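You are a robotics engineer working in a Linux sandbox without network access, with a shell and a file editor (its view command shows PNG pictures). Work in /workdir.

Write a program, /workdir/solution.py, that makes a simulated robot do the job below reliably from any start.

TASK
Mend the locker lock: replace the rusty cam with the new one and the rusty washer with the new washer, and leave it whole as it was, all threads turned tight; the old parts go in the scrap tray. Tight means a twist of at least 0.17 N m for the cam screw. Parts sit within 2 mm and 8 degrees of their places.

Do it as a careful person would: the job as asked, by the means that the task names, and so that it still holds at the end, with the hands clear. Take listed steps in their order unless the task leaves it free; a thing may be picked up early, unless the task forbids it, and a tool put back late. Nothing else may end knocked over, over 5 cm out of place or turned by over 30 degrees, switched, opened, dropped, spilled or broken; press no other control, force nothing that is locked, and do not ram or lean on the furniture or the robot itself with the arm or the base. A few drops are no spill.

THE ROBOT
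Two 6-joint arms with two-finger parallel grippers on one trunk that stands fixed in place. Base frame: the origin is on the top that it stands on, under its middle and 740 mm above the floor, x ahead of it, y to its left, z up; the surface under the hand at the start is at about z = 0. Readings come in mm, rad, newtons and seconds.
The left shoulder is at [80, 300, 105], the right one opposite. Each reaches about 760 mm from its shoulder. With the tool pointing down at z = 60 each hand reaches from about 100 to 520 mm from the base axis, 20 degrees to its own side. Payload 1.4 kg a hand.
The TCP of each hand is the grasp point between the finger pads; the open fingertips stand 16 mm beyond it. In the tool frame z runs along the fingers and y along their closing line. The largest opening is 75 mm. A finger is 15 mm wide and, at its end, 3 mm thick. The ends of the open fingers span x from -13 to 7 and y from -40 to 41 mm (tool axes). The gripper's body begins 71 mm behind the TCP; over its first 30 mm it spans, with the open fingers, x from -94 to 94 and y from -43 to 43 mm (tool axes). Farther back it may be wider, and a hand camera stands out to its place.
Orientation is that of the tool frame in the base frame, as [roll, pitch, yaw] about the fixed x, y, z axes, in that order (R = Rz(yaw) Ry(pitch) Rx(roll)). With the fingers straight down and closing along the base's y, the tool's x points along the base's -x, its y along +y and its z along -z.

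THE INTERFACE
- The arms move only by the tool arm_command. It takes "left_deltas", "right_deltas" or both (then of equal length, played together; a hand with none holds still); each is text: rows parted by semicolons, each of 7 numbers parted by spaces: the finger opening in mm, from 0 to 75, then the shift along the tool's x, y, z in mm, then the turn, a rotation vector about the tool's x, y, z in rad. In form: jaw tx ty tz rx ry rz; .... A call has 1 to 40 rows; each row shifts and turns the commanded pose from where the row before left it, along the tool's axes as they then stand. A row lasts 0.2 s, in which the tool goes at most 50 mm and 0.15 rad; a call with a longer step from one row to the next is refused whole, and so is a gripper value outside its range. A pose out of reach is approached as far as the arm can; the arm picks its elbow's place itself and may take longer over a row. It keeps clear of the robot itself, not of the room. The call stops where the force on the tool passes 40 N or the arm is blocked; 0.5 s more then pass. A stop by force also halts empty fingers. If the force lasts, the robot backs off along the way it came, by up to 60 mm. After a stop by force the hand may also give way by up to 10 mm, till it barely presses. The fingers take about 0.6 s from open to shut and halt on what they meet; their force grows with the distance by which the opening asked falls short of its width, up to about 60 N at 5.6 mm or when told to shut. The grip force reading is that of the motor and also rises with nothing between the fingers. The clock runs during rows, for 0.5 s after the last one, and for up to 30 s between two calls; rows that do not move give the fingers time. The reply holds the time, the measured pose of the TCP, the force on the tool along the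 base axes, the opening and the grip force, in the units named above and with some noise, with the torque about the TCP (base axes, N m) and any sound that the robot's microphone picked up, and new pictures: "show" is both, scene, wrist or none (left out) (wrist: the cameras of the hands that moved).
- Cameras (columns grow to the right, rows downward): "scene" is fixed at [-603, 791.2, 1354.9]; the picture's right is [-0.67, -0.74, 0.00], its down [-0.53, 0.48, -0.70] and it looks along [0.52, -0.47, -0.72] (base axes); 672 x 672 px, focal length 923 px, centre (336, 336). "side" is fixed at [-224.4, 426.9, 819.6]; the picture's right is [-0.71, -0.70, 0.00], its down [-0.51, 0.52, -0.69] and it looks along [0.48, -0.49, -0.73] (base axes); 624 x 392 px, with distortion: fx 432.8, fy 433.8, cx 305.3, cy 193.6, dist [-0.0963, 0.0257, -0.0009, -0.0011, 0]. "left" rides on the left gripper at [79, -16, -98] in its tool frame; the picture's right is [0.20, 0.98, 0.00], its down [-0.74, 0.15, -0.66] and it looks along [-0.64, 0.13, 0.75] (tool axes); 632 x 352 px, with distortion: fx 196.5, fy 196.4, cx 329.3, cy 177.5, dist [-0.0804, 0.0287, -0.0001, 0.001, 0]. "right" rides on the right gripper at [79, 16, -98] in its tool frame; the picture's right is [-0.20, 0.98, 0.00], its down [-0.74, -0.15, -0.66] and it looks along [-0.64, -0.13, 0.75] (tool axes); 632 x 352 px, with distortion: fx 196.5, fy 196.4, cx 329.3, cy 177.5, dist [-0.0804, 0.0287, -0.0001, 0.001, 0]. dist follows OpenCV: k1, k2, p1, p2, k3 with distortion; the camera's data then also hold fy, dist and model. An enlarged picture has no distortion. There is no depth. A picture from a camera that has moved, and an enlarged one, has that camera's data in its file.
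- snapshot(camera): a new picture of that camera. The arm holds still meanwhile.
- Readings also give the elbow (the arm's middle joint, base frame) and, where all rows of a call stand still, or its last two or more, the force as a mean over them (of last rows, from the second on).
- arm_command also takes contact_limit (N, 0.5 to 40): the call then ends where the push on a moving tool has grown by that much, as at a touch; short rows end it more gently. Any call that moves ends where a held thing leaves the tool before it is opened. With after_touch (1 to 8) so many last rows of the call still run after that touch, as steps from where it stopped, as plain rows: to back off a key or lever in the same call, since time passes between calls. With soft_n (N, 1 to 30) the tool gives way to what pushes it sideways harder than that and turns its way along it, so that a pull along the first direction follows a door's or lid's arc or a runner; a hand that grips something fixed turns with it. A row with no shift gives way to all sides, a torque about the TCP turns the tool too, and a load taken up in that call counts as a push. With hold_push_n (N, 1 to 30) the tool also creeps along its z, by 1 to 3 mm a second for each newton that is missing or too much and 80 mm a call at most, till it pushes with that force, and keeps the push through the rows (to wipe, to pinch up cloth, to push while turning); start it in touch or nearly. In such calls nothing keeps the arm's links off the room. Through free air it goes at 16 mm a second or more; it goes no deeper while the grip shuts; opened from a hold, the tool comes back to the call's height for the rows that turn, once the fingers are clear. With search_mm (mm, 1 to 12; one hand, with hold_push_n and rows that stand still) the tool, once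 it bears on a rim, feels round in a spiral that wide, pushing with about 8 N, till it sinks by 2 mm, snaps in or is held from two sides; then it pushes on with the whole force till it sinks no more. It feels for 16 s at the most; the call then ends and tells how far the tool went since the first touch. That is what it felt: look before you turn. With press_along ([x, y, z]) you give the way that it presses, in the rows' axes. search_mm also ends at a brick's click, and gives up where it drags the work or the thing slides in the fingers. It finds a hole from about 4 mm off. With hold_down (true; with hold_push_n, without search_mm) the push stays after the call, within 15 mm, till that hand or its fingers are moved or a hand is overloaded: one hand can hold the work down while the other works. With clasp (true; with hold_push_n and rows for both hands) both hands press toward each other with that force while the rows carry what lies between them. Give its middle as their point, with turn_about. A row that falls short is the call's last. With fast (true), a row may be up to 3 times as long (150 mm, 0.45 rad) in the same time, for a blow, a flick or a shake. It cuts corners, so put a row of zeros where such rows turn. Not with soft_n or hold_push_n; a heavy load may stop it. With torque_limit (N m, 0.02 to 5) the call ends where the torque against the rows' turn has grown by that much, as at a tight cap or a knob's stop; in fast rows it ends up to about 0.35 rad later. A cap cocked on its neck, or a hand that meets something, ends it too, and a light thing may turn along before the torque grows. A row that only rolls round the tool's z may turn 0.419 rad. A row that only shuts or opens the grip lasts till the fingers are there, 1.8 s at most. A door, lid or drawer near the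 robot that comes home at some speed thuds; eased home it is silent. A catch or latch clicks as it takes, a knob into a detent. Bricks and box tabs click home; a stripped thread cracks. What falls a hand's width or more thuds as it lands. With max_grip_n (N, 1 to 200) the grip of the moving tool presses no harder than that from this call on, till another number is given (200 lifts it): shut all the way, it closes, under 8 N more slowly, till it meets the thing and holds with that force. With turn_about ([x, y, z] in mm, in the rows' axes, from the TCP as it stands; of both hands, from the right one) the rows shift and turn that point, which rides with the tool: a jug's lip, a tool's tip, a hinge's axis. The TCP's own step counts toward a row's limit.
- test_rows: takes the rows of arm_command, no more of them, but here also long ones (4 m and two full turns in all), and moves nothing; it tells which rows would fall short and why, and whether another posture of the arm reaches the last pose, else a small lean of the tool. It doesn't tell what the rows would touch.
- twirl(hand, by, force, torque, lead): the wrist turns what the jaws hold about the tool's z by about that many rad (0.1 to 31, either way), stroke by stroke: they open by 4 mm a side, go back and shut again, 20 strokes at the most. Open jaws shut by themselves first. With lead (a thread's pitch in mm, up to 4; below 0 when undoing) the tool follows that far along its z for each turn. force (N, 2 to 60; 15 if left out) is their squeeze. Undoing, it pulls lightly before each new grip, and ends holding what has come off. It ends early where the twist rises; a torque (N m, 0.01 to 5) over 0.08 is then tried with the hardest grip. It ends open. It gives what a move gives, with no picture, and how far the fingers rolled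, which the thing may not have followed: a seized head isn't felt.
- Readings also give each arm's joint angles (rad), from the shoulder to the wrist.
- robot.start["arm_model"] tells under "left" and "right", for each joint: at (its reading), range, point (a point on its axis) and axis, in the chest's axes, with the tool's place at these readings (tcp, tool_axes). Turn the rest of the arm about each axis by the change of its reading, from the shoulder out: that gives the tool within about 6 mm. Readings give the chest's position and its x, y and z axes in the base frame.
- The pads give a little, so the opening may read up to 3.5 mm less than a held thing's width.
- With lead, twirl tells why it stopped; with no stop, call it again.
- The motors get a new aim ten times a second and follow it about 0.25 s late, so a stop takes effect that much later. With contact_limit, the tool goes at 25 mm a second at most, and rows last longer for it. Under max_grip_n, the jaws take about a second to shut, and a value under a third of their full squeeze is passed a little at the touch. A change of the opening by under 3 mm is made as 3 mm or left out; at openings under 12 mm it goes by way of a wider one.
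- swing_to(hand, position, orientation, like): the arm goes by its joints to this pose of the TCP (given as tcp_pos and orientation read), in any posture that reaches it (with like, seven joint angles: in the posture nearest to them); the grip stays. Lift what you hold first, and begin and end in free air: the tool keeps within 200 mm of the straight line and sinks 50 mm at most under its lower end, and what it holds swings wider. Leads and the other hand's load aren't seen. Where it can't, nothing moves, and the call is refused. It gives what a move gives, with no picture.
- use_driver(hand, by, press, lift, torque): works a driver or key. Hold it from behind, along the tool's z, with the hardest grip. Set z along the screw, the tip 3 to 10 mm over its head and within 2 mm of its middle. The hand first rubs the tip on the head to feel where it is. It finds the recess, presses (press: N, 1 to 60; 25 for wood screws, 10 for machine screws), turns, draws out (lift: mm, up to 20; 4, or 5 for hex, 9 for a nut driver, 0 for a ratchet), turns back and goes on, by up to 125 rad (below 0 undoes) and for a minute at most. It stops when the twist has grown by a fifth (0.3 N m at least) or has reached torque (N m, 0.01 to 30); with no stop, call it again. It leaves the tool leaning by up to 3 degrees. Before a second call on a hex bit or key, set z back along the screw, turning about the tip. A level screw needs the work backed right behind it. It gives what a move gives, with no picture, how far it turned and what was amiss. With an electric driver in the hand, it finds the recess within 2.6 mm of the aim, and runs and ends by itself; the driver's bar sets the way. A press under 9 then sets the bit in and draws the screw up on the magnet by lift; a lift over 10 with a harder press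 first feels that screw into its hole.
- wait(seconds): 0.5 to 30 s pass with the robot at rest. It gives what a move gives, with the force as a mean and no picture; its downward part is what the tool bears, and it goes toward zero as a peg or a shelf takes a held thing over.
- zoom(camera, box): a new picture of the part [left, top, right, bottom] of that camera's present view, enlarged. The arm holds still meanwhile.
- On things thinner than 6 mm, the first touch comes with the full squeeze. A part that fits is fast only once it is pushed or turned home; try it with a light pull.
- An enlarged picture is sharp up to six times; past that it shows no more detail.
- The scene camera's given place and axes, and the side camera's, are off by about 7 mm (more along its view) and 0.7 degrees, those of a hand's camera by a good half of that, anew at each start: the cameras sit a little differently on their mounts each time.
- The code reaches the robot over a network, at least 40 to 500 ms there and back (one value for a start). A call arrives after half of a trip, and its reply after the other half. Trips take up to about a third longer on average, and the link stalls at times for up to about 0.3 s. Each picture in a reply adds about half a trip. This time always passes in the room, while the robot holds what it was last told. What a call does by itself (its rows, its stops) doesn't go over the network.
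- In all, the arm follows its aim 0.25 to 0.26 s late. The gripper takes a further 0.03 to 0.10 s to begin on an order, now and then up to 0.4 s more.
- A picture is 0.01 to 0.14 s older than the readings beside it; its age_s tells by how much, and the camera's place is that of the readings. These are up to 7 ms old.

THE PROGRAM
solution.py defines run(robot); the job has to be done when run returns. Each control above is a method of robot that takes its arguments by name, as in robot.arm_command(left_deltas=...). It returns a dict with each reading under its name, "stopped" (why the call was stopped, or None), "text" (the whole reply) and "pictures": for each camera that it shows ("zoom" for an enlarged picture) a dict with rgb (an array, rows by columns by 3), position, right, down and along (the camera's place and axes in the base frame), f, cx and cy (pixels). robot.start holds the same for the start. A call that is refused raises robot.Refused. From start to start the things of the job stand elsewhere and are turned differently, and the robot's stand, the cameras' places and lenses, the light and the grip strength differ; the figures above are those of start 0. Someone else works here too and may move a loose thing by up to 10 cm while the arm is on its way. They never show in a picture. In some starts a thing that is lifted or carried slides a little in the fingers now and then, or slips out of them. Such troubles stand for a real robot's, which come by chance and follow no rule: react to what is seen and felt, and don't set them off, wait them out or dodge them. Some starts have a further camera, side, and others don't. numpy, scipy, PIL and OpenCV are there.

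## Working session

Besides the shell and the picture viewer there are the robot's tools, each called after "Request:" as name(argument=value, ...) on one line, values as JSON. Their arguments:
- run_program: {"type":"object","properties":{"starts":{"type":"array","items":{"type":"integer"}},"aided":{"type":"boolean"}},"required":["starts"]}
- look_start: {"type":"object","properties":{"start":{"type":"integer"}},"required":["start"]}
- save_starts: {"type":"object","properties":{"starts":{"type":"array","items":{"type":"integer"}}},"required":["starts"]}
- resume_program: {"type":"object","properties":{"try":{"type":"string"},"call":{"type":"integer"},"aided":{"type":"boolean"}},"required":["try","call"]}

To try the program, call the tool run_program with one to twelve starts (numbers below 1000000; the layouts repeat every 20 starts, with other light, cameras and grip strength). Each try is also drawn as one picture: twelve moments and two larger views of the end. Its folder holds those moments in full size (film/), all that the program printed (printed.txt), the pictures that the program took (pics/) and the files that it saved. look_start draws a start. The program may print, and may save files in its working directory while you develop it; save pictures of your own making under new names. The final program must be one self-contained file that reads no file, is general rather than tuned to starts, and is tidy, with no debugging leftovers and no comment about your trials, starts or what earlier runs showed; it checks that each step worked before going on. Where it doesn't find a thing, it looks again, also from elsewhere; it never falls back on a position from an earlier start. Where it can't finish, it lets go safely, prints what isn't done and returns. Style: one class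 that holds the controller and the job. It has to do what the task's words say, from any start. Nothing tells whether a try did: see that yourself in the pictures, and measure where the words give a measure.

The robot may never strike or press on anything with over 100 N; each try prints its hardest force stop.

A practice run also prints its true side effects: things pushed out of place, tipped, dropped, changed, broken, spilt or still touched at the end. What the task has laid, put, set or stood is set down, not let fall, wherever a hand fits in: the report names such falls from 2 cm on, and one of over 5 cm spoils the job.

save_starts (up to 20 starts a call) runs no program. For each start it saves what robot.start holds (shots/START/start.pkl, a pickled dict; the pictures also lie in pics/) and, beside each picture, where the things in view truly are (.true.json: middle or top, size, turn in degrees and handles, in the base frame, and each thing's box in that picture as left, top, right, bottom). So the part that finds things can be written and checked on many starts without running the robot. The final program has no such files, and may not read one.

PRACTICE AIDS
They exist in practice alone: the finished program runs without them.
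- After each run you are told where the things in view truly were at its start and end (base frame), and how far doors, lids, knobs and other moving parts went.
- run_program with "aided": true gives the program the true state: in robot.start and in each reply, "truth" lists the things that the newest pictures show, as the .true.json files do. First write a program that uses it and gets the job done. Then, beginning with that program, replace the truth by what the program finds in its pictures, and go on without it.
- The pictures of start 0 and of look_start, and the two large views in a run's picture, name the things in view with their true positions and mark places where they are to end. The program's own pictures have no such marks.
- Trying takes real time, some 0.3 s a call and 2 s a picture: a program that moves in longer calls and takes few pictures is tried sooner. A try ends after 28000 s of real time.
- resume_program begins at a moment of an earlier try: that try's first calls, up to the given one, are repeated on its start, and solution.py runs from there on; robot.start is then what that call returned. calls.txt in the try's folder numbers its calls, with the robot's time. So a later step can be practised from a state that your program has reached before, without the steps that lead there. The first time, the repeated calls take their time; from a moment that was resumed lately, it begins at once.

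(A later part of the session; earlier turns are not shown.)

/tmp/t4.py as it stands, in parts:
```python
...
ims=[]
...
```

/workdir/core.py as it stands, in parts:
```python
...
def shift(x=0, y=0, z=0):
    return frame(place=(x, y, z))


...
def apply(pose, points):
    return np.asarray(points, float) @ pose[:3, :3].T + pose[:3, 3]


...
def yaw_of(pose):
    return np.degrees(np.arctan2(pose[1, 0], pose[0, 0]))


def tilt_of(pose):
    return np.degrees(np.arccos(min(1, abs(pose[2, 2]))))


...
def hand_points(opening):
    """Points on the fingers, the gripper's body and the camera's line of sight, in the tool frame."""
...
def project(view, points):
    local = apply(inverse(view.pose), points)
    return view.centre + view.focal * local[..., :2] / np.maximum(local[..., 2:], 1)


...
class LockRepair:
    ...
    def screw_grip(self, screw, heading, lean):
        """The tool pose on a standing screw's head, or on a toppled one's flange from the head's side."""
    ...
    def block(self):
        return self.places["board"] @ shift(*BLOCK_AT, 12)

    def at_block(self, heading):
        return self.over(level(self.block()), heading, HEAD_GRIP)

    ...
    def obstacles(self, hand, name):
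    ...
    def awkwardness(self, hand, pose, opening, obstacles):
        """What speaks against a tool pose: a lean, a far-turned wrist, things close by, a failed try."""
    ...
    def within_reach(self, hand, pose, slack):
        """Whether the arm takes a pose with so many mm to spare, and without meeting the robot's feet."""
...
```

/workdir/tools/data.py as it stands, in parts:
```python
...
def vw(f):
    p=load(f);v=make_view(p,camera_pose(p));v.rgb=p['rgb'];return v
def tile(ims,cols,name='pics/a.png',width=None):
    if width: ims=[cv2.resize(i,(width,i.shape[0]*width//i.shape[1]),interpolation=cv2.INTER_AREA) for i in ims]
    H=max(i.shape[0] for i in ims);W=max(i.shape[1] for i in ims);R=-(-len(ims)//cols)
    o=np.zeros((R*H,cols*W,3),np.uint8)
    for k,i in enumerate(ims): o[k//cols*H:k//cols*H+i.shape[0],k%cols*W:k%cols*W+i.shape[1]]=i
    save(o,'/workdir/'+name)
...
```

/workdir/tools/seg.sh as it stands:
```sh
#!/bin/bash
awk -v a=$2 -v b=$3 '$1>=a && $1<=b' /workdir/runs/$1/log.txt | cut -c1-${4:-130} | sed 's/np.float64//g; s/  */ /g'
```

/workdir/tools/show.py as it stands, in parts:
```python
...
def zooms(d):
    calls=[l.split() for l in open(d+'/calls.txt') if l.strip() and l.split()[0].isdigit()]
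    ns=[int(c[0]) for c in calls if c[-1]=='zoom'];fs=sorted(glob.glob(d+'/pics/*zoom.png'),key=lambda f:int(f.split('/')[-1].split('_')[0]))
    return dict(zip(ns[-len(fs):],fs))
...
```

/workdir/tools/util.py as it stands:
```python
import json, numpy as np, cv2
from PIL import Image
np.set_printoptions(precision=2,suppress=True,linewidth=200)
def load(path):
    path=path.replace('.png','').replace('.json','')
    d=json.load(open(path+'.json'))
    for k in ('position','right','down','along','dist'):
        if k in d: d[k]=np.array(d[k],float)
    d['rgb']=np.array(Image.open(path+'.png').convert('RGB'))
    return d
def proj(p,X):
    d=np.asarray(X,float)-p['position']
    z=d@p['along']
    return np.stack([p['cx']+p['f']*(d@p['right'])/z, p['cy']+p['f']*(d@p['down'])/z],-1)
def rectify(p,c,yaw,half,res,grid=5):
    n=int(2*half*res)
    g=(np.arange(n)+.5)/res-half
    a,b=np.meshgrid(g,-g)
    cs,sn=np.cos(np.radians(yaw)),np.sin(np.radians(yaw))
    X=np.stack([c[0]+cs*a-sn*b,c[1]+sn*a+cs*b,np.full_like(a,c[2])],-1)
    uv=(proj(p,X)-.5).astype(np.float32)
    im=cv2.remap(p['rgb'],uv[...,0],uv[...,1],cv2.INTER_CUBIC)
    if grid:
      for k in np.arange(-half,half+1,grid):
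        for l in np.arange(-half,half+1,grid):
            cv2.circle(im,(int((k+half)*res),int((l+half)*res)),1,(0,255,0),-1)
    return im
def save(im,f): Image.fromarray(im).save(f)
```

View /workdir/pics/a.png

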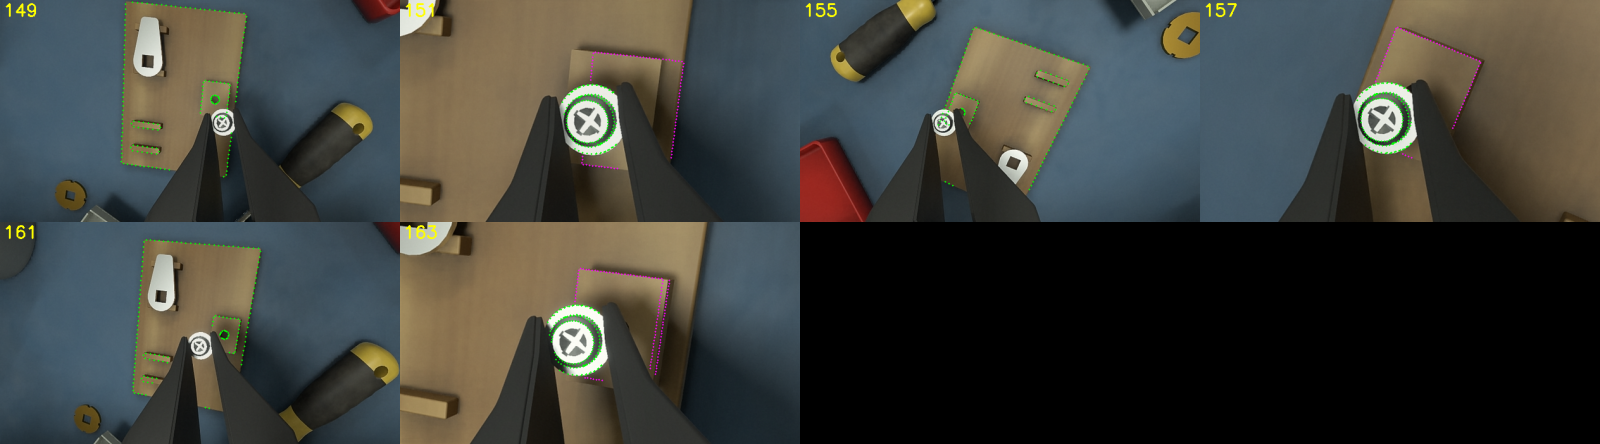

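```bash
cd /workdir && cat /tmp/depth.py; python3 /tmp/depth.py 060 2>&1 | cut -c1-200 | head -50; cat tools/show.py
```

```text
import sys,re; sys.path[:0]=['/workdir','/workdir/tools']
from data import *
import types
class U(pickle.Unpickler):
    def find_class(s,m,n):
        try: return super().find_class(m,n)
        except Exception: return types.SimpleNamespace
for d in sorted(glob.glob(f'/workdir/runs/{sys.argv[1]}_*')):
    try: J=U(open(d+'/get_ready.pkl','rb')).load()
    except Exception: continue
    F=pickle.load(open(d+'/fits.pkl','rb'))[0];hand=None;prev=0
    for l in open(d+'/log.txt'):
        if ' plan ' in l and 'None' not in l: hand=J[l.split()[2]];plan=' '.join(l.split()[5:7])
        m=re.match(r"(\d+) pick \['.', '(.*)'\] -> (\w+)",l)
        if m:
            n=int(m[1]);ok=[f for f in F if f[5] and f[1] in('CAM','WASHER','?')]
            def dep(f):
                P=inverse(f[3])@f[2]@inverse(hand.mount);t=apply(P,[(x,0,16) for x in(-4.2,7)]);c=apply(P,(1.4,0,16));return f'{-t[:,2].min():.1f}({np.hypot(*c[:2]):.1f})'
            before=[dep(f) for f in ok if prev<f[0]<n][-3:];after=[dep(f) for f in ok if n<f[0]<n+14][:3] if 'new' in m[2] or m[3]=='False' else []
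            print(d[-2:],n,hand.name[0],m[2],plan,m[3],before,'->',after);prev=n
81 154 l rusty cam h180 l15 True ['-11.0(2.5)', '-5.6(2.8)', '0.7(2.6)'] -> []
81 187 l rusty cam h0 l0 True ['-11.9(1.3)', '-5.5(1.1)', '1.2(0.4)'] -> []
81 198 l rusty washer h180 l15 False [] -> ['-116.5(66.4)', '-48.3(8.6)', '-9.9(2.7)']
81 215 l rusty washer h315 l0 True ['-9.9(2.7)', '-5.8(0.9)', '2.5(0.7)'] -> []
81 246 l new washer h255 l15 True ['-13.3(3.7)', '-3.3(2.5)', '1.9(2.6)'] -> ['2.5(2.7)', '2.6(2.8)', '2.6(2.9)']
81 312 l new cam h180 l15 True ['-16.1(4.8)', '-5.7(2.7)', '1.6(3.2)'] -> ['1.9(3.8)', '2.0(3.9)', '2.1(4.0)']
81 593 l new cam h180 l15 True ['-14.3(2.5)', '-5.3(2.9)', '0.9(2.9)'] -> ['2.4(2.5)', '2.5(2.6)', '2.5(2.6)']
81 875 l new cam h180 l15 True ['-14.2(2.5)', '-6.2(3.3)', '0.7(2.8)'] -> ['2.7(2.7)', '2.8(2.7)']
81 1199 r new cam h0 l0 True ['-10.6(2.7)', '-2.7(3.5)', '2.2(1.0)'] -> ['2.6(0.4)', '2.7(0.5)', '2.7(0.5)']
83 168 l rusty cam h270 l5 True ['-9.6(12.8)', '-5.3(11.6)', '3.0(10.2)'] -> []
83 199 l rusty cam h0 l15 True ['-12.2(1.2)', '-4.7(1.6)', '2.0(0.6)'] -> []
83 231 l rusty washer h180 l5 True ['-5.5(2.1)', '-2.8(1.1)', '3.2(0.8)'] -> []
83 261 l new washer h270 l10 True ['-13.8(2.0)', '-3.8(1.3)', '2.3(0.6)'] -> ['2.4(0.7)', '2.4(0.7)', '2.5(0.7)']
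83 325 l new cam h180 l10 True ['-13.9(2.5)', '-1.3(0.6)', '0.0(0.6)'] -> ['2.9(0.9)', '3.0(0.9)', '3.0(0.9)']
84 226 r rusty cam h0 l0 True ['-13.8(1.8)', '-4.7(0.6)', '1.3(0.9)'] -> []
84 256 r rusty washer h0 l0 True ['-11.8(2.5)', '-2.0(1.8)', '3.9(0.4)'] -> []
84 280 r new washer h0 l5 True ['-13.8(2.4)', '-3.5(1.8)', '2.3(0.7)'] -> ['2.4(0.7)', '2.3(0.7)', '2.3(0.7)']
84 326 r new cam h0 l0 False ['-11.4(2.8)', '-4.3(0.8)', '1.7(1.8)'] -> ['-77.0(2.7)', '-37.6(9.4)', '-13.0(7.2)']
84 346 r new cam h270 l0 True ['-13.0(7.2)', '-4.8(8.8)', '1.1(9.5)'] -> ['2.8(10.4)', '2.7(10.4)']
85 208 r rusty cam h0 l0 True ['-14.5(3.2)', '-4.0(1.0)', '0.6(0.2)'] -> []
85 232 r rusty washer h270 l0 True ['-12.2(3.0)', '-3.8(0.7)', '3.4(0.5)'] -> []
85 266 r new washer h90 l0 True ['-12.2(2.2)', '-5.3(1.0)', '1.3(1.0)'] -> ['2.4(0.1)', '2.3(0.1)', '2.2(0.1)']
85 331 r new cam h0 l0 False ['-13.3(1.5)', '-5.7(1.1)', '1.3(1.0)'] -> ['-82.6(32.1)', '-33.4(7.3)', '-14.1(11.3)']
85 358 r new cam h270 l0 False ['-14.1(11.3)', '-5.9(10.7)', '0.9(10.3)'] -> ['-94.6(35.7)', '-31.0(8.6)', '-14.4(2.5)']
85 380 r new cam h0 l0 True ['-14.4(2.5)', '-4.8(1.2)', '1.2(1.1)'] -> ['2.6(1.1)', '2.4(1.0)', '2.4(1.0)']
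86 184 r rusty cam h0 l0 True ['-13.6(1.5)', '-4.0(0.6)', '1.0(0.4)'] -> []
86 208 r rusty washer h270 l0 True ['-10.9(0.5)', '-2.1(0.6)', '2.8(0.8)'] -> []
86 235 r new washer h15 l10 False ['-41.1(13.1)', '-13.6(10.4)'] -> ['-90.0(40.3)', '-38.6(17.9)', '-14.4(5.0)']
86 267 r new washer h255 l20 False ['-14.4(5.0)', '-4.1(3.8)', '2.3(3.0)'] -> ['-87.0(40.8)', '-42.0(13.7)', '-35.7(7.1)']
86 286 r new washer h0 l10 False ['-87.0(40.8)', '-42.0(13.7)', '-35.7(7.1)'] -> ['-94.3(25.1)', '-41.1(17.3)', '-14.5(2.6)']
86 321 r new washer h240 l20 False ['-14.5(2.6)', '-4.9(2.3)', '2.2(1.1)'] -> ['-85.6(38.9)', '-41.2(17.1)', '-14.0(4.4)']
86 340 r new washer h225 l20 False ['-85.6(38.9)', '-41.2(17.1)', '-14.0(4.4)'] -> ['-90.3(27.5)', '-41.9(16.4)', '-14.8(4.4)']
86 368 r new washer h225 l20 False ['-41.9(16.4)', '-14.8(4.4)', '-4.8(2.7)'] -> ['-92.0(31.8)', '-44.2(13.3)', '-93.0(26.8)']
86 375 r new washer h75 l10 False ['-92.0(31.8)', '-44.2(13.3)'] -> ['-93.0(26.8)']
87 172 l rusty cam h180 l15 False ['-10.2(1.2)', '-5.7(2.7)', '4.0(2.1)'] -> ['-56.7(14.4)', '-39.2(8.2)', '-30.2(19.2)']
87 191 l rusty cam h270 l15 True ['-11.1(14.2)', '-6.5(10.5)', '2.2(11.2)'] -> []
87 215 l rusty washer h180 l15 True ['-10.5(2.0)', '-3.5(2.0)', '3.3(2.1)'] -> []
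87 244 l new washer h150 l44 True ['-13.7(0.5)', '-3.8(5.0)', '1.1(3.5)'] -> ['-88.3(10.9)']
87 293 l new washer h60 l15 True ['-13.7(4.6)', '-5.5(3.7)', '2.1(4.8)'] -> ['3.0(2.8)', '2.7(2.5)', '2.7(2.5)']
87 417 l new cam h180 l15 True ['-14.0(3.3)', '-5.6(3.1)', '1.1(2.3)'] -> ['-111.4(20.2)']
89 166 l rusty cam h180 l15 False ['-9.8(2.8)', '-4.1(2.7)', '2.5(3.6)'] -> ['-47.5(10.0)', '-30.9(3.9)', '-26.0(7.2)']
89 186 l rusty cam h270 l15 True ['-8.0(12.9)', '-3.6(11.0)', '2.2(11.6)'] -> []
89 214 l rusty washer h180 l15 True ['-8.3(4.1)', '-3.7(3.4)', '4.6(3.0)'] -> []
89 239 l new washer h225 l15 True ['-11.5(1.8)', '-2.5(1.3)', '2.9(1.7)'] -> ['3.0(1.8)', '3.2(1.8)', '3.2(1.8)']
89 286 l new cam h180 l15 True ['-13.8(2.8)', '-5.6(3.2)', '2.6(2.7)'] -> ['2.5(2.6)', '2.7(2.8)']
90 161 l rusty cam h180 l5 True ['-9.1(3.8)', '-5.8(2.0)', '2.2(1.3)'] -> []
90 189 l rusty washer h180 l5 True ['-11.0(3.7)', '-2.3(0.5)', '3.0(0.9)'] -> []
90 214 l new washer h270 l5 True ['-12.9(4.0)', '-4.8(1.2)', '2.3(0.4)'] -> ['2.1(0.0)', '2.5(0.2)', '2.4(0.2)']
90 310 l new cam h180 l5 True ['-15.0(2.0)', '-5.5(0.9)', '0.7(0.2)'] -> ['1.9(0.9)', '1.9(0.8)']
91 155 l rusty cam h180 l15 True ['-13.7(3.0)', '-5.6(2.1)', '0.7(4.3)'] -> []
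"""show.py run_dir first_call last_call [cols width] : zoom pictures with their fits"""
import sys,pickle,glob; sys.path[:0]=['/workdir','/workdir/tools']
from data import *
def zooms(d):
    calls=[l.split() for l in open(d+'/calls.txt') if l.strip() and l.split()[0].isdigit()]
    ns=[int(c[0]) for c in calls if c[-1]=='zoom'];fs=sorted(glob.glob(d+'/pics/*zoom.png'),key=lambda f:int(f.split('/')[-1].split('_')[0]))
    return dict(zip(ns[-len(fs):],fs))
if __name__=='__main__':
    d=sys.argv[1];a,b=int(sys.argv[2]),int(sys.argv[3]);cols=int(sys.argv[4]) if len(sys.argv)>4 else 3;w=int(sys.argv[5]) if len(sys.argv)>5 else 500
    F=pickle.load(open(d+'/fits.pkl','rb'))[0];ims=[]
    for n,f in zooms(d).items():
        if not a<=n<=b: continue
        v=vw(f);im=v.rgb.copy();last={}
        for x in F:
            if x[0]==n: last[x[1]]=x
        for x in last.values():
            if len(sys.argv)>6: break
            v.pose=x[2]
            for px,py in project(v,x[4]): cv2.circle(im,(int(px),int(py)),1,(0,255,0) if x[5] else (255,0,255),-1)
        cv2.putText(im,str(n),(5,25),0,.9,(255,255,0),2);ims.append(im)
    tile(ims,cols,width=w)
```

```bash
cd /workdir && tools/seg.sh 060_start82 40 52; tools/seg.sh 060_start82 108 116;  tools/seg.sh 060_start82 138 150; echo; tools/seg.sh 060_start93 418 432; cat /tmp/plan.py | head -40
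```

```text
41 trim True 12 [ 3.2 -1.3 -9.7] -> [ 0.34 -0.3 -0.24] [ 0.6 -1.2 0.1]
42 pinch_head ['.', (-85.0)] -> True w 60.1 9.0 t 62.7
43 twist 210 {'pull': 14} did 207.1 rise 0.9 w 9.0 -0.05 52.5 
44 twist -15 {'pull': 8} did -12.7 rise 0.0 w 9.0 0.06 53.3 
47 fit STACK OK 0.89 0.46 [ 301.19 -200.26 58.03] yaw 84.6 [5.2 2. ]
47 fit SCREW OK 0.62 0.62 [ 301.23 -200.22 58.7 ] yaw 84.6 [5.2 2. ]
47 screw height 0.67 []
48 STOP stopped in row 3 (right hand): the force on the tool passed its limit at 40 N (the readings are from after the
108 twist -15 {'pull': 8} did -12.3 rise -0.2 w 9.0 0.04 53.3 
111 fit STACK OK 0.77 0.44 [ 300.96 -200.45 57.83] yaw 85.2 [4.2 2.3]
111 fit SCREW OK 0.64 0.61 [ 301.16 -200.23 61.9 ] yaw 85.2 [4.2 2.3]
111 screw height 4.08 []
112 trim True 1 [-4.1 -3.6 -6.5] -> [ 0.48 -1.03 0.32] [ 0.5 -2.3 -1.5]
113 STOP stopped in row 1 (right hand): the force on the tool passed its limit at 40 N (the readings are from after the
115 pinch_head ['.', (-85.0)] -> True w 60.1 9.5 t 230.4
116 twist 210 {'pull': 14} did 207.5 rise 0.5 w 9.5 -0.04 53.0 
138 trim True 4 [-3.7 -4.6 -6.4] -> [-0.14 0.28 -0.15] [ 0.8 -1.8 -0.8]
139 pinch_head ['.', (-85.0)] -> True w 60.1 9.2 t 289.2
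140 twist 210 {'pull': 14} did 207.0 rise 13.2 w 9.0 0.02 52.5 
140 MARK unscrew 295.8
140 plan None
140 plan None
141 STOP stopped in row 2 (right hand): the force on the tool changed by as much as was asked; the commanded pose now l
147 withdraw [] -> w 70.0 24.2 t 311.4

420 let_go ['right', 36] -> w 60.1 36.3 t 564.0
420 seat ['right'] -> True w 60.1 36.3 t 564.0
420 MARK fit_new_new_cam 564.0
423 fit BOARD OK 0.82 0.65 [ 177.02 -159.3 5.21] yaw 54.7 [3.1 0. ]
426 fit LOOSE_SCREW OK 0.90 0.68 [ 202.96 -180.34 14.75] yaw 55.6 [ 4.1 -1.2]
426 find ['right', 'screw'] -> w 60.1 24.2 t 569.7
430 withdraw [] -> w 70.1 34.4 t 580.0
import sys,json,pickle,time; sys.path[:0]=['/workdir','/workdir/tools']
from core import *
from multiprocessing import Pool
def one(s):
    L={}
    for c in ('scene','side','left','right'):
        try:
            for t in json.load(open(f'/workdir/shots/{s}/pics/000_{c}.true.json'))['things']: L[t['name']]=t
        except FileNotFoundError: pass
    n=[0]
    def tr(**k): n[0]+=1;return {'text':'ok'}
    J=LockRepair(Record(start=pickle.load(open(f'/workdir/shots/{s}/start.pkl','rb')),test_rows=tr))
    P=lambda n,dy,z:shift(*L[n]['centre'][:2],z)@spin(z=L[n]['yaw']+dy)
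    lock=shift(*(L['cam screw']['centre'][:2] if 'cam screw' in L else (300,-90)),60)@spin(z=90)
    J.places={'lock':lock,'rusty cam':lock,'rusty washer':lock@shift(z=-3),'tray':P('red scrap tray',0,30),'board':P('spares board',180,8),'new cam':P('new cam',180,19)@shift(-10.5),'new washer':P('new washer',0,L['new washer']['centre'][2]+1.5)}
    if s==7: J.places['new washer']=shift(*J.places['new washer'][:3,3])@spin(y=-17)
    o=f'{s:2d}';t=time.process_time();J.right.held=True;J.right.lock=lock
    for nm in ('rusty cam','rusty washer','new washer','new cam'):
        p=J.choose_grip(nm)
        o+=f" | {p.hand.name[0]}{p.cost:4.0f} h{wrap(yaw_of(p.grip)+180)%360:3.0f} l{tilt_of(p.grip):2.0f}{'n' if p.opening-p.width<9 else ' '} s{p.slack:2d}"
        if p.hand is J.right: J.right.held=None
        p.hand.lock=lock
    hb=J.plan_head(J.block())
    return o+f' {time.process_time()-t:.0f}s n{n[0]} block {hb and round(hb)}'
if __name__=='__main__':
    for o in Pool(2).map(one,range(20)): print(o)
```

```bash
cd /workdir && cat > tools/load.py <<'EOF'
import sys,pickle,types,glob; sys.path[:0]=['/workdir','/workdir/tools']
from core import *
np.set_printoptions(precision=1,suppress=True,linewidth=200)
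class U(pickle.Unpickler):
    def find_class(s,m,n):
        try: return super().find_class(m,n)
        except Exception: return types.SimpleNamespace
def load(run,mark):
    J=LockRepair.__new__(LockRepair);J.__dict__.update(U(open(f'/workdir/runs/{run}/{mark}.pkl','rb')).load())
    J.robot=Record(test_rows=lambda **k:{'text':'ok'});return J
def gaps(J,hand,pose,opening,name):
    points=apply(pose,hand_points(opening));o=[]
    for i,(into,half,radius) in enumerate(J.obstacles(hand,name)):
        local=apply(into,points);beside=np.linalg.norm(np.maximum(np.abs(local[:,:2])-half,0),axis=1)-radius
        inside=np.minimum((np.abs(local[:,:2])-half).max(1),0);g=np.maximum(beside+inside,local[:,2])
        if g.min()<2: o.append((i,round(g.min(),1),hand_points(opening)[g.argmin()].round().tolist()))
    return o
EOF
cat > /tmp/t.py <<'EOF'
import sys; sys.path.insert(0,'/workdir/tools')
from load import *
J=load('060_start82','unscrew');h=J.right
print(h.lock[:3,3],tilt_of(h.lock),J.places['board'][:3,3],yaw_of(J.places['board']),J.block()[:3,3])
for hd in range(-60,150,30): print(hd,round(J.awkwardness(h,J.at_block(hd),24,J.obstacles(h,'screw'))),J.within_reach(h,J.at_block(hd),8),gaps(J,h,J.at_block(hd),24,'screw'))
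J=load('060_start93','fit_new_new_cam');h=J.right
s=shift(202.96,-180.34,14.75)
print(h.lock[:3,3],tilt_of(h.lock),J.places['board'][:3,3],J.block()[:3,3])
for hd in range(-60,150,30): p=J.screw_grip(s,hd,0);print(hd,round(J.awkwardness(h,p,24,J.obstacles(h,'screw'))),J.within_reach(h,p,8),gaps(J,h,p,24,'screw'))
EOF
python3 /tmp/t.py; python3 tools/show.py runs/060_start82 46 48 2 600; grep -a "^48 \|^113 " runs/060_start82/log.txt | head -2
```

```text
[ 297.6 -200.6   61.4] 4.461870877029064 [ 272.2 -141.2    1.7] 70.57267966911596 [ 304.  -151.5   12.3]
-60 200 True [(3, np.float64(-0.7), [-25.0, -19.0, -7.0]), (4, np.float64(-3.5), [-38.0, -25.0, -22.0]), (6, np.float64(-1.0), [-25.0, -19.0, -7.0]), (12, np.float64(-2.3), [1.0, 14.0, 16.0]), (21, np.float64(-11.6), [-22.0, -18.0, -4.0])]
-30 112 True [(6, np.float64(-0.1), [-33.0, -22.0, -16.0]), (12, np.float64(-3.1), [-4.0, 12.0, 16.0]), (21, np.float64(-4.3), [-13.0, -17.0, -16.0])]
0 121 True [(12, np.float64(-1.5), [-4.0, -12.0, 16.0]), (21, np.float64(-8.6), [7.0, -25.0, -22.0])]
30 85 True [(12, np.float64(-1.9), [-4.0, 12.0, 16.0]), (21, np.float64(-4.1), [20.0, -12.0, 0.0])]
60 131 True [(6, np.float64(0.5), [34.0, -12.0, -20.0]), (12, np.float64(-0.6), [-7.0, 12.0, 13.0]), (21, np.float64(-11.2), [34.0, -12.0, -20.0])]
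90 137 True [(6, np.float64(0.5), [34.0, 0.0, -20.0]), (12, np.float64(-1.8), [-4.0, -12.0, 16.0]), (21, np.float64(-7.9), [27.0, 0.0, -10.0])]
120 132 True [(6, np.float64(0.5), [34.0, 12.0, -20.0]), (12, np.float64(-2.4), [1.0, -14.0, 16.0]), (21, np.float64(-5.6), [20.0, 12.0, 0.0])]
[ 296.9 -190.8   60.1] 3.6170738960655373 [ 178.7 -160.7    8.2] [ 206.4 -179.7   18.4]
-60 180 True [(3, np.float64(-6.6), [-16.0, 17.0, 3.0]), (6, np.float64(1.2), [-3.0, 14.0, 6.0]), (8, np.float64(-1.2), [-7.0, 15.0, -4.0]), (12, np.float64(-4.1), [1.0, 14.0, 16.0])]
-30 159 True [(3, np.float64(-5.1), [-16.0, 12.0, 3.0]), (6, np.float64(-1.4), [-19.0, 18.0, -0.0]), (8, np.float64(-0.8), [-25.0, -12.0, -7.0]), (12, np.float64(-3.9), [-4.0, 12.0, 16.0])]
0 105 True [(3, np.float64(-3.4), [-19.0, -12.0, -0.0]), (8, np.float64(-1.4), [-16.0, -17.0, 3.0]), (12, np.float64(-3.2), [-4.0, 12.0, 16.0])]
30 150 True [(3, np.float64(-6.6), [-16.0, -17.0, 3.0]), (6, np.float64(-0.5), [-28.0, -12.0, -10.0]), (8, np.float64(-0.8), [-10.0, -16.0, -10.0]), (12, np.float64(-1.3), [7.0, -12.0, 16.0])]
60 119 True [(3, np.float64(-4.0), [-10.0, -16.0, 10.0]), (6, np.float64(-0.7), [-13.0, -17.0, 6.0]), (8, np.float64(-1.2), [-7.0, -15.0, -4.0]), (12, np.float64(-2.4), [-7.0, -12.0, 13.0])]
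90 119 True [(3, np.float64(-1.9), [7.0, -18.0, -0.0]), (6, np.float64(0.8), [-4.0, -15.0, 16.0]), (8, np.float64(-1.3), [7.0, -17.0, 3.0]), (12, np.float64(-4.6), [-4.0, -12.0, 16.0])]
120 138 True [(3, np.float64(-3.6), [20.0, -12.0, 0.0]), (6, np.float64(-1.0), [7.0, -20.0, -10.0]), (8, np.float64(-1.4), [7.0, -17.0, 6.0]), (12, np.float64(-4.1), [1.0, -14.0, 16.0])]
48 STOP stopped in row 3 (right hand): the force on the tool passed its limit at 40 N (the readings are from after the
113 STOP stopped in row 1 (right hand): the force on the tool passed its limit at 40 N (the readings are from after the
```

```bash
cd /workdir && tools/seg.sh 060_start84 27 48 | cut -c1-110; tools/seg.sh 060_start84 66 86 | cut -c1-110; echo; tools/seg.sh 060_start81 312 440 | grep -av "fit CAM OK\|fit SPINDLE OK\|trim True 1 " | cut -c1-260
```

```text
28 fit STACK OK 0.89 0.49 [ 300.96 -194.06 57.31] yaw 87.1 [2.4 1.3]
28 fit SCREW OK 0.68 0.58 [ 300.94 -194.01 57.55] yaw 87.1 [2.4 1.3]
28 screw height 0.24 []
40 trim False 12 [ 4.2 -2.9 -11.2] -> [ 3.93 0.13 -0.68] [ 0.5 -2. 0.4]
40 pinch_head ['.', (-82.46)] -> False w 59.9 23.8 t 66.1
42 fit STACK OK 0.90 0.48 [ 300.95 -193.29 57.73] yaw 87.4 [2.4 0.9]
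42 fit SCREW OK 0.69 0.56 [ 300.92 -193.24 57.89] yaw 87.4 [2.4 0.9]
42 screw height 0.16 []
45 trim True 3 [ 4.4 0.7 -1.9] -> [ 1. 0.37 -0.04] [ 0.8 -1.3 0.3]
46 pinch_head ['.', (-82.46)] -> True w 59.9 9.2 t 74.1
47 twist 210 {'pull': 14} did 206.8 rise 1.5 w 9.0 -0.03 58.1 
48 twist -15 {'pull': 8} did -12.5 rise -0.3 w 9.0 0.07 57.3 
68 fit STACK OK 0.78 0.47 [ 299.89 -194.38 57.5 ] yaw 88.0 [1. 0.9]
68 fit SCREW OK 0.70 0.60 [ 300.23 -194.4 58.73] yaw 88.0 [1. 0.9]
68 screw height 1.24 []
72 trim True 4 [-5.3 -6.8 -7.4] -> [-0.54 0.11 0.3 ] [ 0.7 -3. -0.8]
74 pinch_head ['.', (-82.46)] -> False w 59.9 24.1 t 143.3
76 fit STACK OK 0.77 0.46 [ 300.21 -193.44 57.3 ] yaw 88.0 [1.1 0.8]
76 fit SCREW OK 0.72 0.60 [ 300.57 -193.45 58.53] yaw 88.0 [1.1 0.8]
76 screw height 1.23 []
81 trim True 5 [-0.8 0.7 -2.1] -> [ 0.02 -0.01 0.41] [ 0.7 -2.3 -0.3]
83 pinch_head ['.', (-82.46)] -> False w 59.9 24.1 t 155.5
85 fit STACK OK 0.76 0.42 [ 299.57 -192.99 57.5 ] yaw 88.2 [1.1 0.9]
85 fit SCREW OK 0.70 0.60 [ 299.95 -192.99 58.8 ] yaw 88.2 [1.1 0.9]
85 screw height 1.31 []
85 trim True 0 [-0.3 0.7 0.3] -> [-0.32 0.67 0.34] [ 0.5 -1.7 -0.2]
86 pinch_head ['.', (-82.46)] -> True w 59.9 9.5 t 159.0

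312 pick ['.', 'new cam'] -> True w 22.2 8.9 t 604.0
315 fit CAM NO 0.71 0.63 [275.6 -89.68 101.89] yaw 84.9 [-3.2 -2.7]
315 fit LOCK_WITH_WASHER OK 0.83 0.64 [302.17 -96.72 64.53] yaw 85.6 [-1. 1.4]
320 trim True 4 [ 1.3 -2.3 -2.9] -> [ 0.32 -0.44 0.78] [-0.6 -0.2 0. ]
322 fit SPINDLE NO 0.93 0.12 [301.17 -92.44 66.13] yaw 85.6 [-1. 1.4]
324 fit SPINDLE NO 0.30 0.30 [301.9 -95.94 66.08] yaw 85.6 [-1. 1.4]
326 fit SPINDLE NO 0.41 0.30 [299.78 -99.35 66.14] yaw 85.6 [-1. 1.4]
328 fit SPINDLE NO 0.48 0.33 [302.54 -94.82 66.1 ] yaw 85.5 [-1. 1.4]
330 fit SPINDLE NO 0.39 0.36 [302.09 -95.32 65.7 ] yaw 85.5 [-1. 1.4]
332 fit SPINDLE NO 0.47 0.33 [303.37 -95.15 65.4 ] yaw 85.6 [-1. 1.4]
334 fit SPINDLE NO 0.36 0.38 [303.51 -95.05 65.15] yaw 85.6 [-1. 1.4]
336 fit SPINDLE NO 0.40 0.39 [303.16 -96.95 64.58] yaw 85.5 [-1. 1.4]
338 fit SPINDLE NO 0.36 0.43 [302.28 -95.45 64.39] yaw 85.8 [-1. 1.4]
340 fit SPINDLE NO 0.46 0.41 [301.51 -95.45 64.6 ] yaw 85.5 [-1. 1.4]
342 fit SPINDLE NO 0.42 0.37 [302.89 -95.76 64.42] yaw 85.6 [-1. 1.4]
344 fit SPINDLE NO 0.39 0.45 [303.88 -96.24 64.33] yaw 85.5 [-1. 1.4]
346 fit SPINDLE NO 0.39 0.42 [301.13 -96.34 64.17] yaw 85.6 [-1. 1.4]
348 fit SPINDLE NO 0.46 0.30 [301.66 -96.56 64.15] yaw 85.6 [-1. 1.4]
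349 steer 14 none none none none none none none none none none none none none none z 2.0 []
354 fit CAM NO 0.53 0.65 [302.31 -98.87 66.42] yaw 88.1 [-1.3 1.9]
354 fit BORE NO 0.24 1.00 [302.13 -99.01 65.98] yaw 87.8 [-1.1 -1.4]
354 press_home False [(86.4), (77.0), (95.5), (89.9)] [] [-1.6, 0.4, 5.6] t 653.6
362 trim True 6 [ 0.6 -0.2 -8.9] -> [ 0.84 -0.4 0.26] [-0.9 -0.7 0.2]
364 fit CAM NO 0.72 0.63 [301.32 -96.07 70.78] yaw 86.1 [-1.4 0.6]
364 fit SPINDLE NO 0.21 0.43 [301.58 -97.11 66.67] yaw 85.6 [-1. 1.4]
366 fit SPINDLE NO 0.16 0.45 [302.01 -97.2 66.37] yaw 85.6 [-1. 1.4]
368 fit SPINDLE NO 0.18 0.39 [301.89 -97.74 66.44] yaw 85.6 [-1. 1.4]
370 fit SPINDLE NO 0.17 0.37 [301.97 -97.91 66.28] yaw 85.6 [-1. 1.4]
372 fit SPINDLE NO 0.46 0.20 [301.43 -93.97 66.35] yaw 85.5 [-1. 1.4]
374 fit SPINDLE NO 0.25 0.36 [302.26 -97.29 65.94] yaw 85.6 [-1. 1.4]
376 fit SPINDLE NO 0.26 0.55 [300.61 -98.93 65.82] yaw 85.6 [-1. 1.4]
378 fit SPINDLE NO 0.29 0.43 [300.02 -99.04 65.85] yaw 85.5 [-1. 1.4]
380 fit SPINDLE NO 0.41 0.37 [303.61 -94.87 65.49] yaw 85.6 [-1. 1.4]
382 fit SPINDLE NO 0.39 0.37 [303.36 -94.98 65.6 ] yaw 85.5 [-1. 1.4]
384 fit SPINDLE NO 0.40 0.35 [301.97 -95.62 65.18] yaw 85.6 [-1. 1.4]
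386 fit SPINDLE NO 0.29 0.35 [302.52 -96.42 65.02] yaw 85.6 [-1. 1.4]
388 fit SPINDLE NO 0.34 0.49 [303.96 -96.38 64.29] yaw 85.4 [-1. 1.4]
390 fit SPINDLE NO 0.39 0.45 [301.41 -96.09 64.3 ] yaw 85.5 [-1. 1.4]
391 steer 14 none none none none none none none none none none none none none none z 2.7 []
396 fit CAM NO 0.55 0.65 [302.31 -99.41 66.55] yaw 87.7 [-1.5 3.7]
396 fit BORE NO 0.35 1.00 [300.03 -97.63 66.65] yaw 88.8 [-1.7 -4.8]
396 press_home False [(86.0), (76.3), (95.4), (90.4)] [] [-0.8, 0.0, 7.9] t 699.7
399 fit CAM NO 0.71 0.62 [277.41 -93.72 104.19] yaw 85.4 [-1.1 1.1]
399 fit LOCK_WITH_WASHER OK 0.85 0.73 [301.71 -97.58 64.61] yaw 89.3 [-1.5 1.6]
405 trim True 5 [ 1.1 -1.3 -3.8] -> [0.32 0.08 0.07] [-0.4 -0.2 0.2]
407 fit SPINDLE NO 0.22 0.42 [ 299.49 -100.23 66.62] yaw 89.2 [-1.5 1.6]
411 fit SPINDLE NO 0.56 0.09 [301.5 -97.28 66.6 ] yaw 89.4 [-1.5 1.6]
413 fit SPINDLE NO 0.40 0.29 [301.64 -96.45 64.22] yaw 89.3 [-1.5 1.6]
415 fit SPINDLE NO 0.38 0.28 [302.46 -96.46 64.04] yaw 89.2 [-1.5 1.6]
417 fit SPINDLE NO 0.42 0.28 [301.65 -96.63 64.08] yaw 89.3 [-1.5 1.6]
419 fit SPINDLE NO 0.40 0.28 [301.5 -96.58 64.05] yaw 89.3 [-1.5 1.6]
421 fit SPINDLE NO 0.41 0.33 [301.1 -96.79 64.09] yaw 89.2 [-1.5 1.6]
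423 fit SPINDLE NO 0.46 0.29 [301.2 -96.82 63.97] yaw 89.3 [-1.5 1.6]
425 fit SPINDLE NO 0.41 0.28 [301.59 -96.82 63.96] yaw 89.2 [-1.5 1.6]
427 fit SPINDLE NO 0.39 0.28 [301.48 -96.71 63.92] yaw 89.2 [-1.5 1.6]
429 fit SPINDLE NO 0.41 0.33 [301.13 -96.83 63.91] yaw 89.2 [-1.5 1.6]
431 fit SPINDLE NO 0.43 0.27 [304.32 -97.24 64.06] yaw 89.2 [-1.5 1.6]
433 fit SPINDLE NO 0.41 0.30 [304.01 -97.26 63.95] yaw 89.3 [-1.5 1.6]
434 steer 14 none -0.9,-1.6,4.7 none none none none none none none none none none none none z 1.8 []
439 press_home False [(90.9), (80.7), (100.5), (95.0)] [] [-2.7, 2.4, 3.9] t 749.0
```

```bash
cd /workdir && python3 - <<'EOF'
import sys,pickle; sys.path[:0]=['/workdir','/workdir/tools']
from data import *
from show import zooms
d='runs/060_start81';F=pickle.load(open(d+'/fits.pkl','rb'))[0];Z=zooms(d);ims=[]
for n in (315,322,328,340,348,354,413,439):
    v=vw(Z[n]);im=v.rgb.copy();last={}
    for x in F:
        if x[0]==n: last[x[1]]=x
    for x in last.values():
        v.pose=x[2]
        for px,py in project(v,x[4])[::2]: cv2.circle(im,(int(px),int(py)),1,(0,255,0) if x[5] else (255,0,255),-1)
    cv2.putText(im,str(n),(5,25),0,.9,(255,255,0),2);ims.append(im[:,110:520])
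tile(ims,4,width=410)
EOF
grep -a "press_home\| steer" runs/060_start81/log.txt | cut -c1-170 | sed 's/np.float64//g; s/none/-/g' | tail -32
```

```text
475   steer 14 - - 0.2,-1.3,2.5 - - 0.3,-1.3,2.3 0.4,-1.3,2.4 - - - - - - - z 2.1 []
480 press_home False [(89.9), (79.3), (99.6), (93.5)] [] [-2.0, 2.2, 3.5] t 791.3
517   steer 14 -1.3,-1.7,4.8 - - - - - - - - - - - - - z 1.4 []
522 press_home False [(90.1), (78.5), (99.8), (93.7)] [] [-2.7, 1.4, 2.3] t 838.8
555   steer 14 - - - - - - - - - - - - - - z 1.9 []
560 press_home False [(92.8), (81.8), (103.2), (96.0)] [] [-2.1, 2.9, 2.0] t 877.3
631   steer 14 - - - - - - - - - - - - - - z 2.1 []
636 press_home False [(87.1), (77.7), (96.2), (91.4)] [] [-1.9, 1.2, 7.0] t 977.0
673   steer 14 -1.0,1.3,4.3 - - - - - - - - - - - - - z 2.1 []
678 press_home False [(87.4), (77.1), (97.1), (91.7)] [] [-1.5, 0.6, 5.7] t 1024.7
717   steer 14 - - - - - - - - - - - - - - z 1.7 []
722 press_home False [(91.6), (81.0), (101.4), (95.6)] [] [-1.3, 0.4, 2.0] t 1075.3
759   steer 14 -0.7,-1.8,2.2 -0.5,-1.2,2.2 -0.4,-1.4,2.3 - - - - - - - - - - - z 1.8 []
764 press_home False [(91.3), (79.9), (102.4), (94.8)] [] [-1.9, 1.6, 1.5] t 1119.6
800   steer 14 - - - - - - - - - - - - - - z 1.8 []
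805 press_home False [(92.0), (81.2), (101.7), (95.1)] [] [-2.9, 1.1, 3.1] t 1165.0
838   steer 14 - - - - - - - - - - - - - - z 1.6 []
843 press_home False [(92.3), (81.6), (101.8), (95.7)] [] [-1.5, 1.3, 2.2] t 1203.5
914   steer 14 - - - - - - - - - - - - - - z 2.2 []
919 press_home False [(88.2), (78.6), (97.1), (92.2)] [] [-1.7, -0.3, 3.5] t 1303.0
956   steer 14 - - - - - - - - - - - - - - z 3.0 []
961 press_home False [(89.3), (79.4), (98.6), (93.7)] [] [-1.2, 0.5, 7.1] t 1349.3
998   steer 14 - - - - 0.2,1.1,1.8 0.1,-1.7,1.9 - 0.4,-1.4,2.3 - - - - - - z 1.3 []
1003 press_home False [(89.7), (79.3), (99.2), (93.5)] [] [-2.6, 3.2, 1.2] t 1397.4
1039   steer 14 - - - - - - - - - - - - - - z 3.5 []
1044 press_home False [(89.2), (78.5), (98.9), (93.0)] [] [-1.2, 1.8, 3.2] t 1439.8
1081   steer 14 - - - - - - - - - - - - - - z 1.6 []
1086 press_home False [(89.3), (78.3), (99.1), (92.8)] [] [-2.2, 2.1, 2.3] t 1486.5
1119   steer 14 - - - - - - - - - - - - - - z 1.8 []
1124 press_home False [(90.0), (78.1), (99.8), (93.5)] [] [-1.9, 2.6, 2.5] t 1525.6
1217   steer 6 -2.2,-2.1,2.4 -2.1,-1.9,2.2 2.5,1.1,4.3 -1.0,-0.3,2.3 -0.7,0.2,1.6 z 0.2 []
1222 press_home True [(-93.6), (-101.5), (-86.0), (-89.5)] [] [-1.3, -1.6, 5.6] t 1669.3
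```

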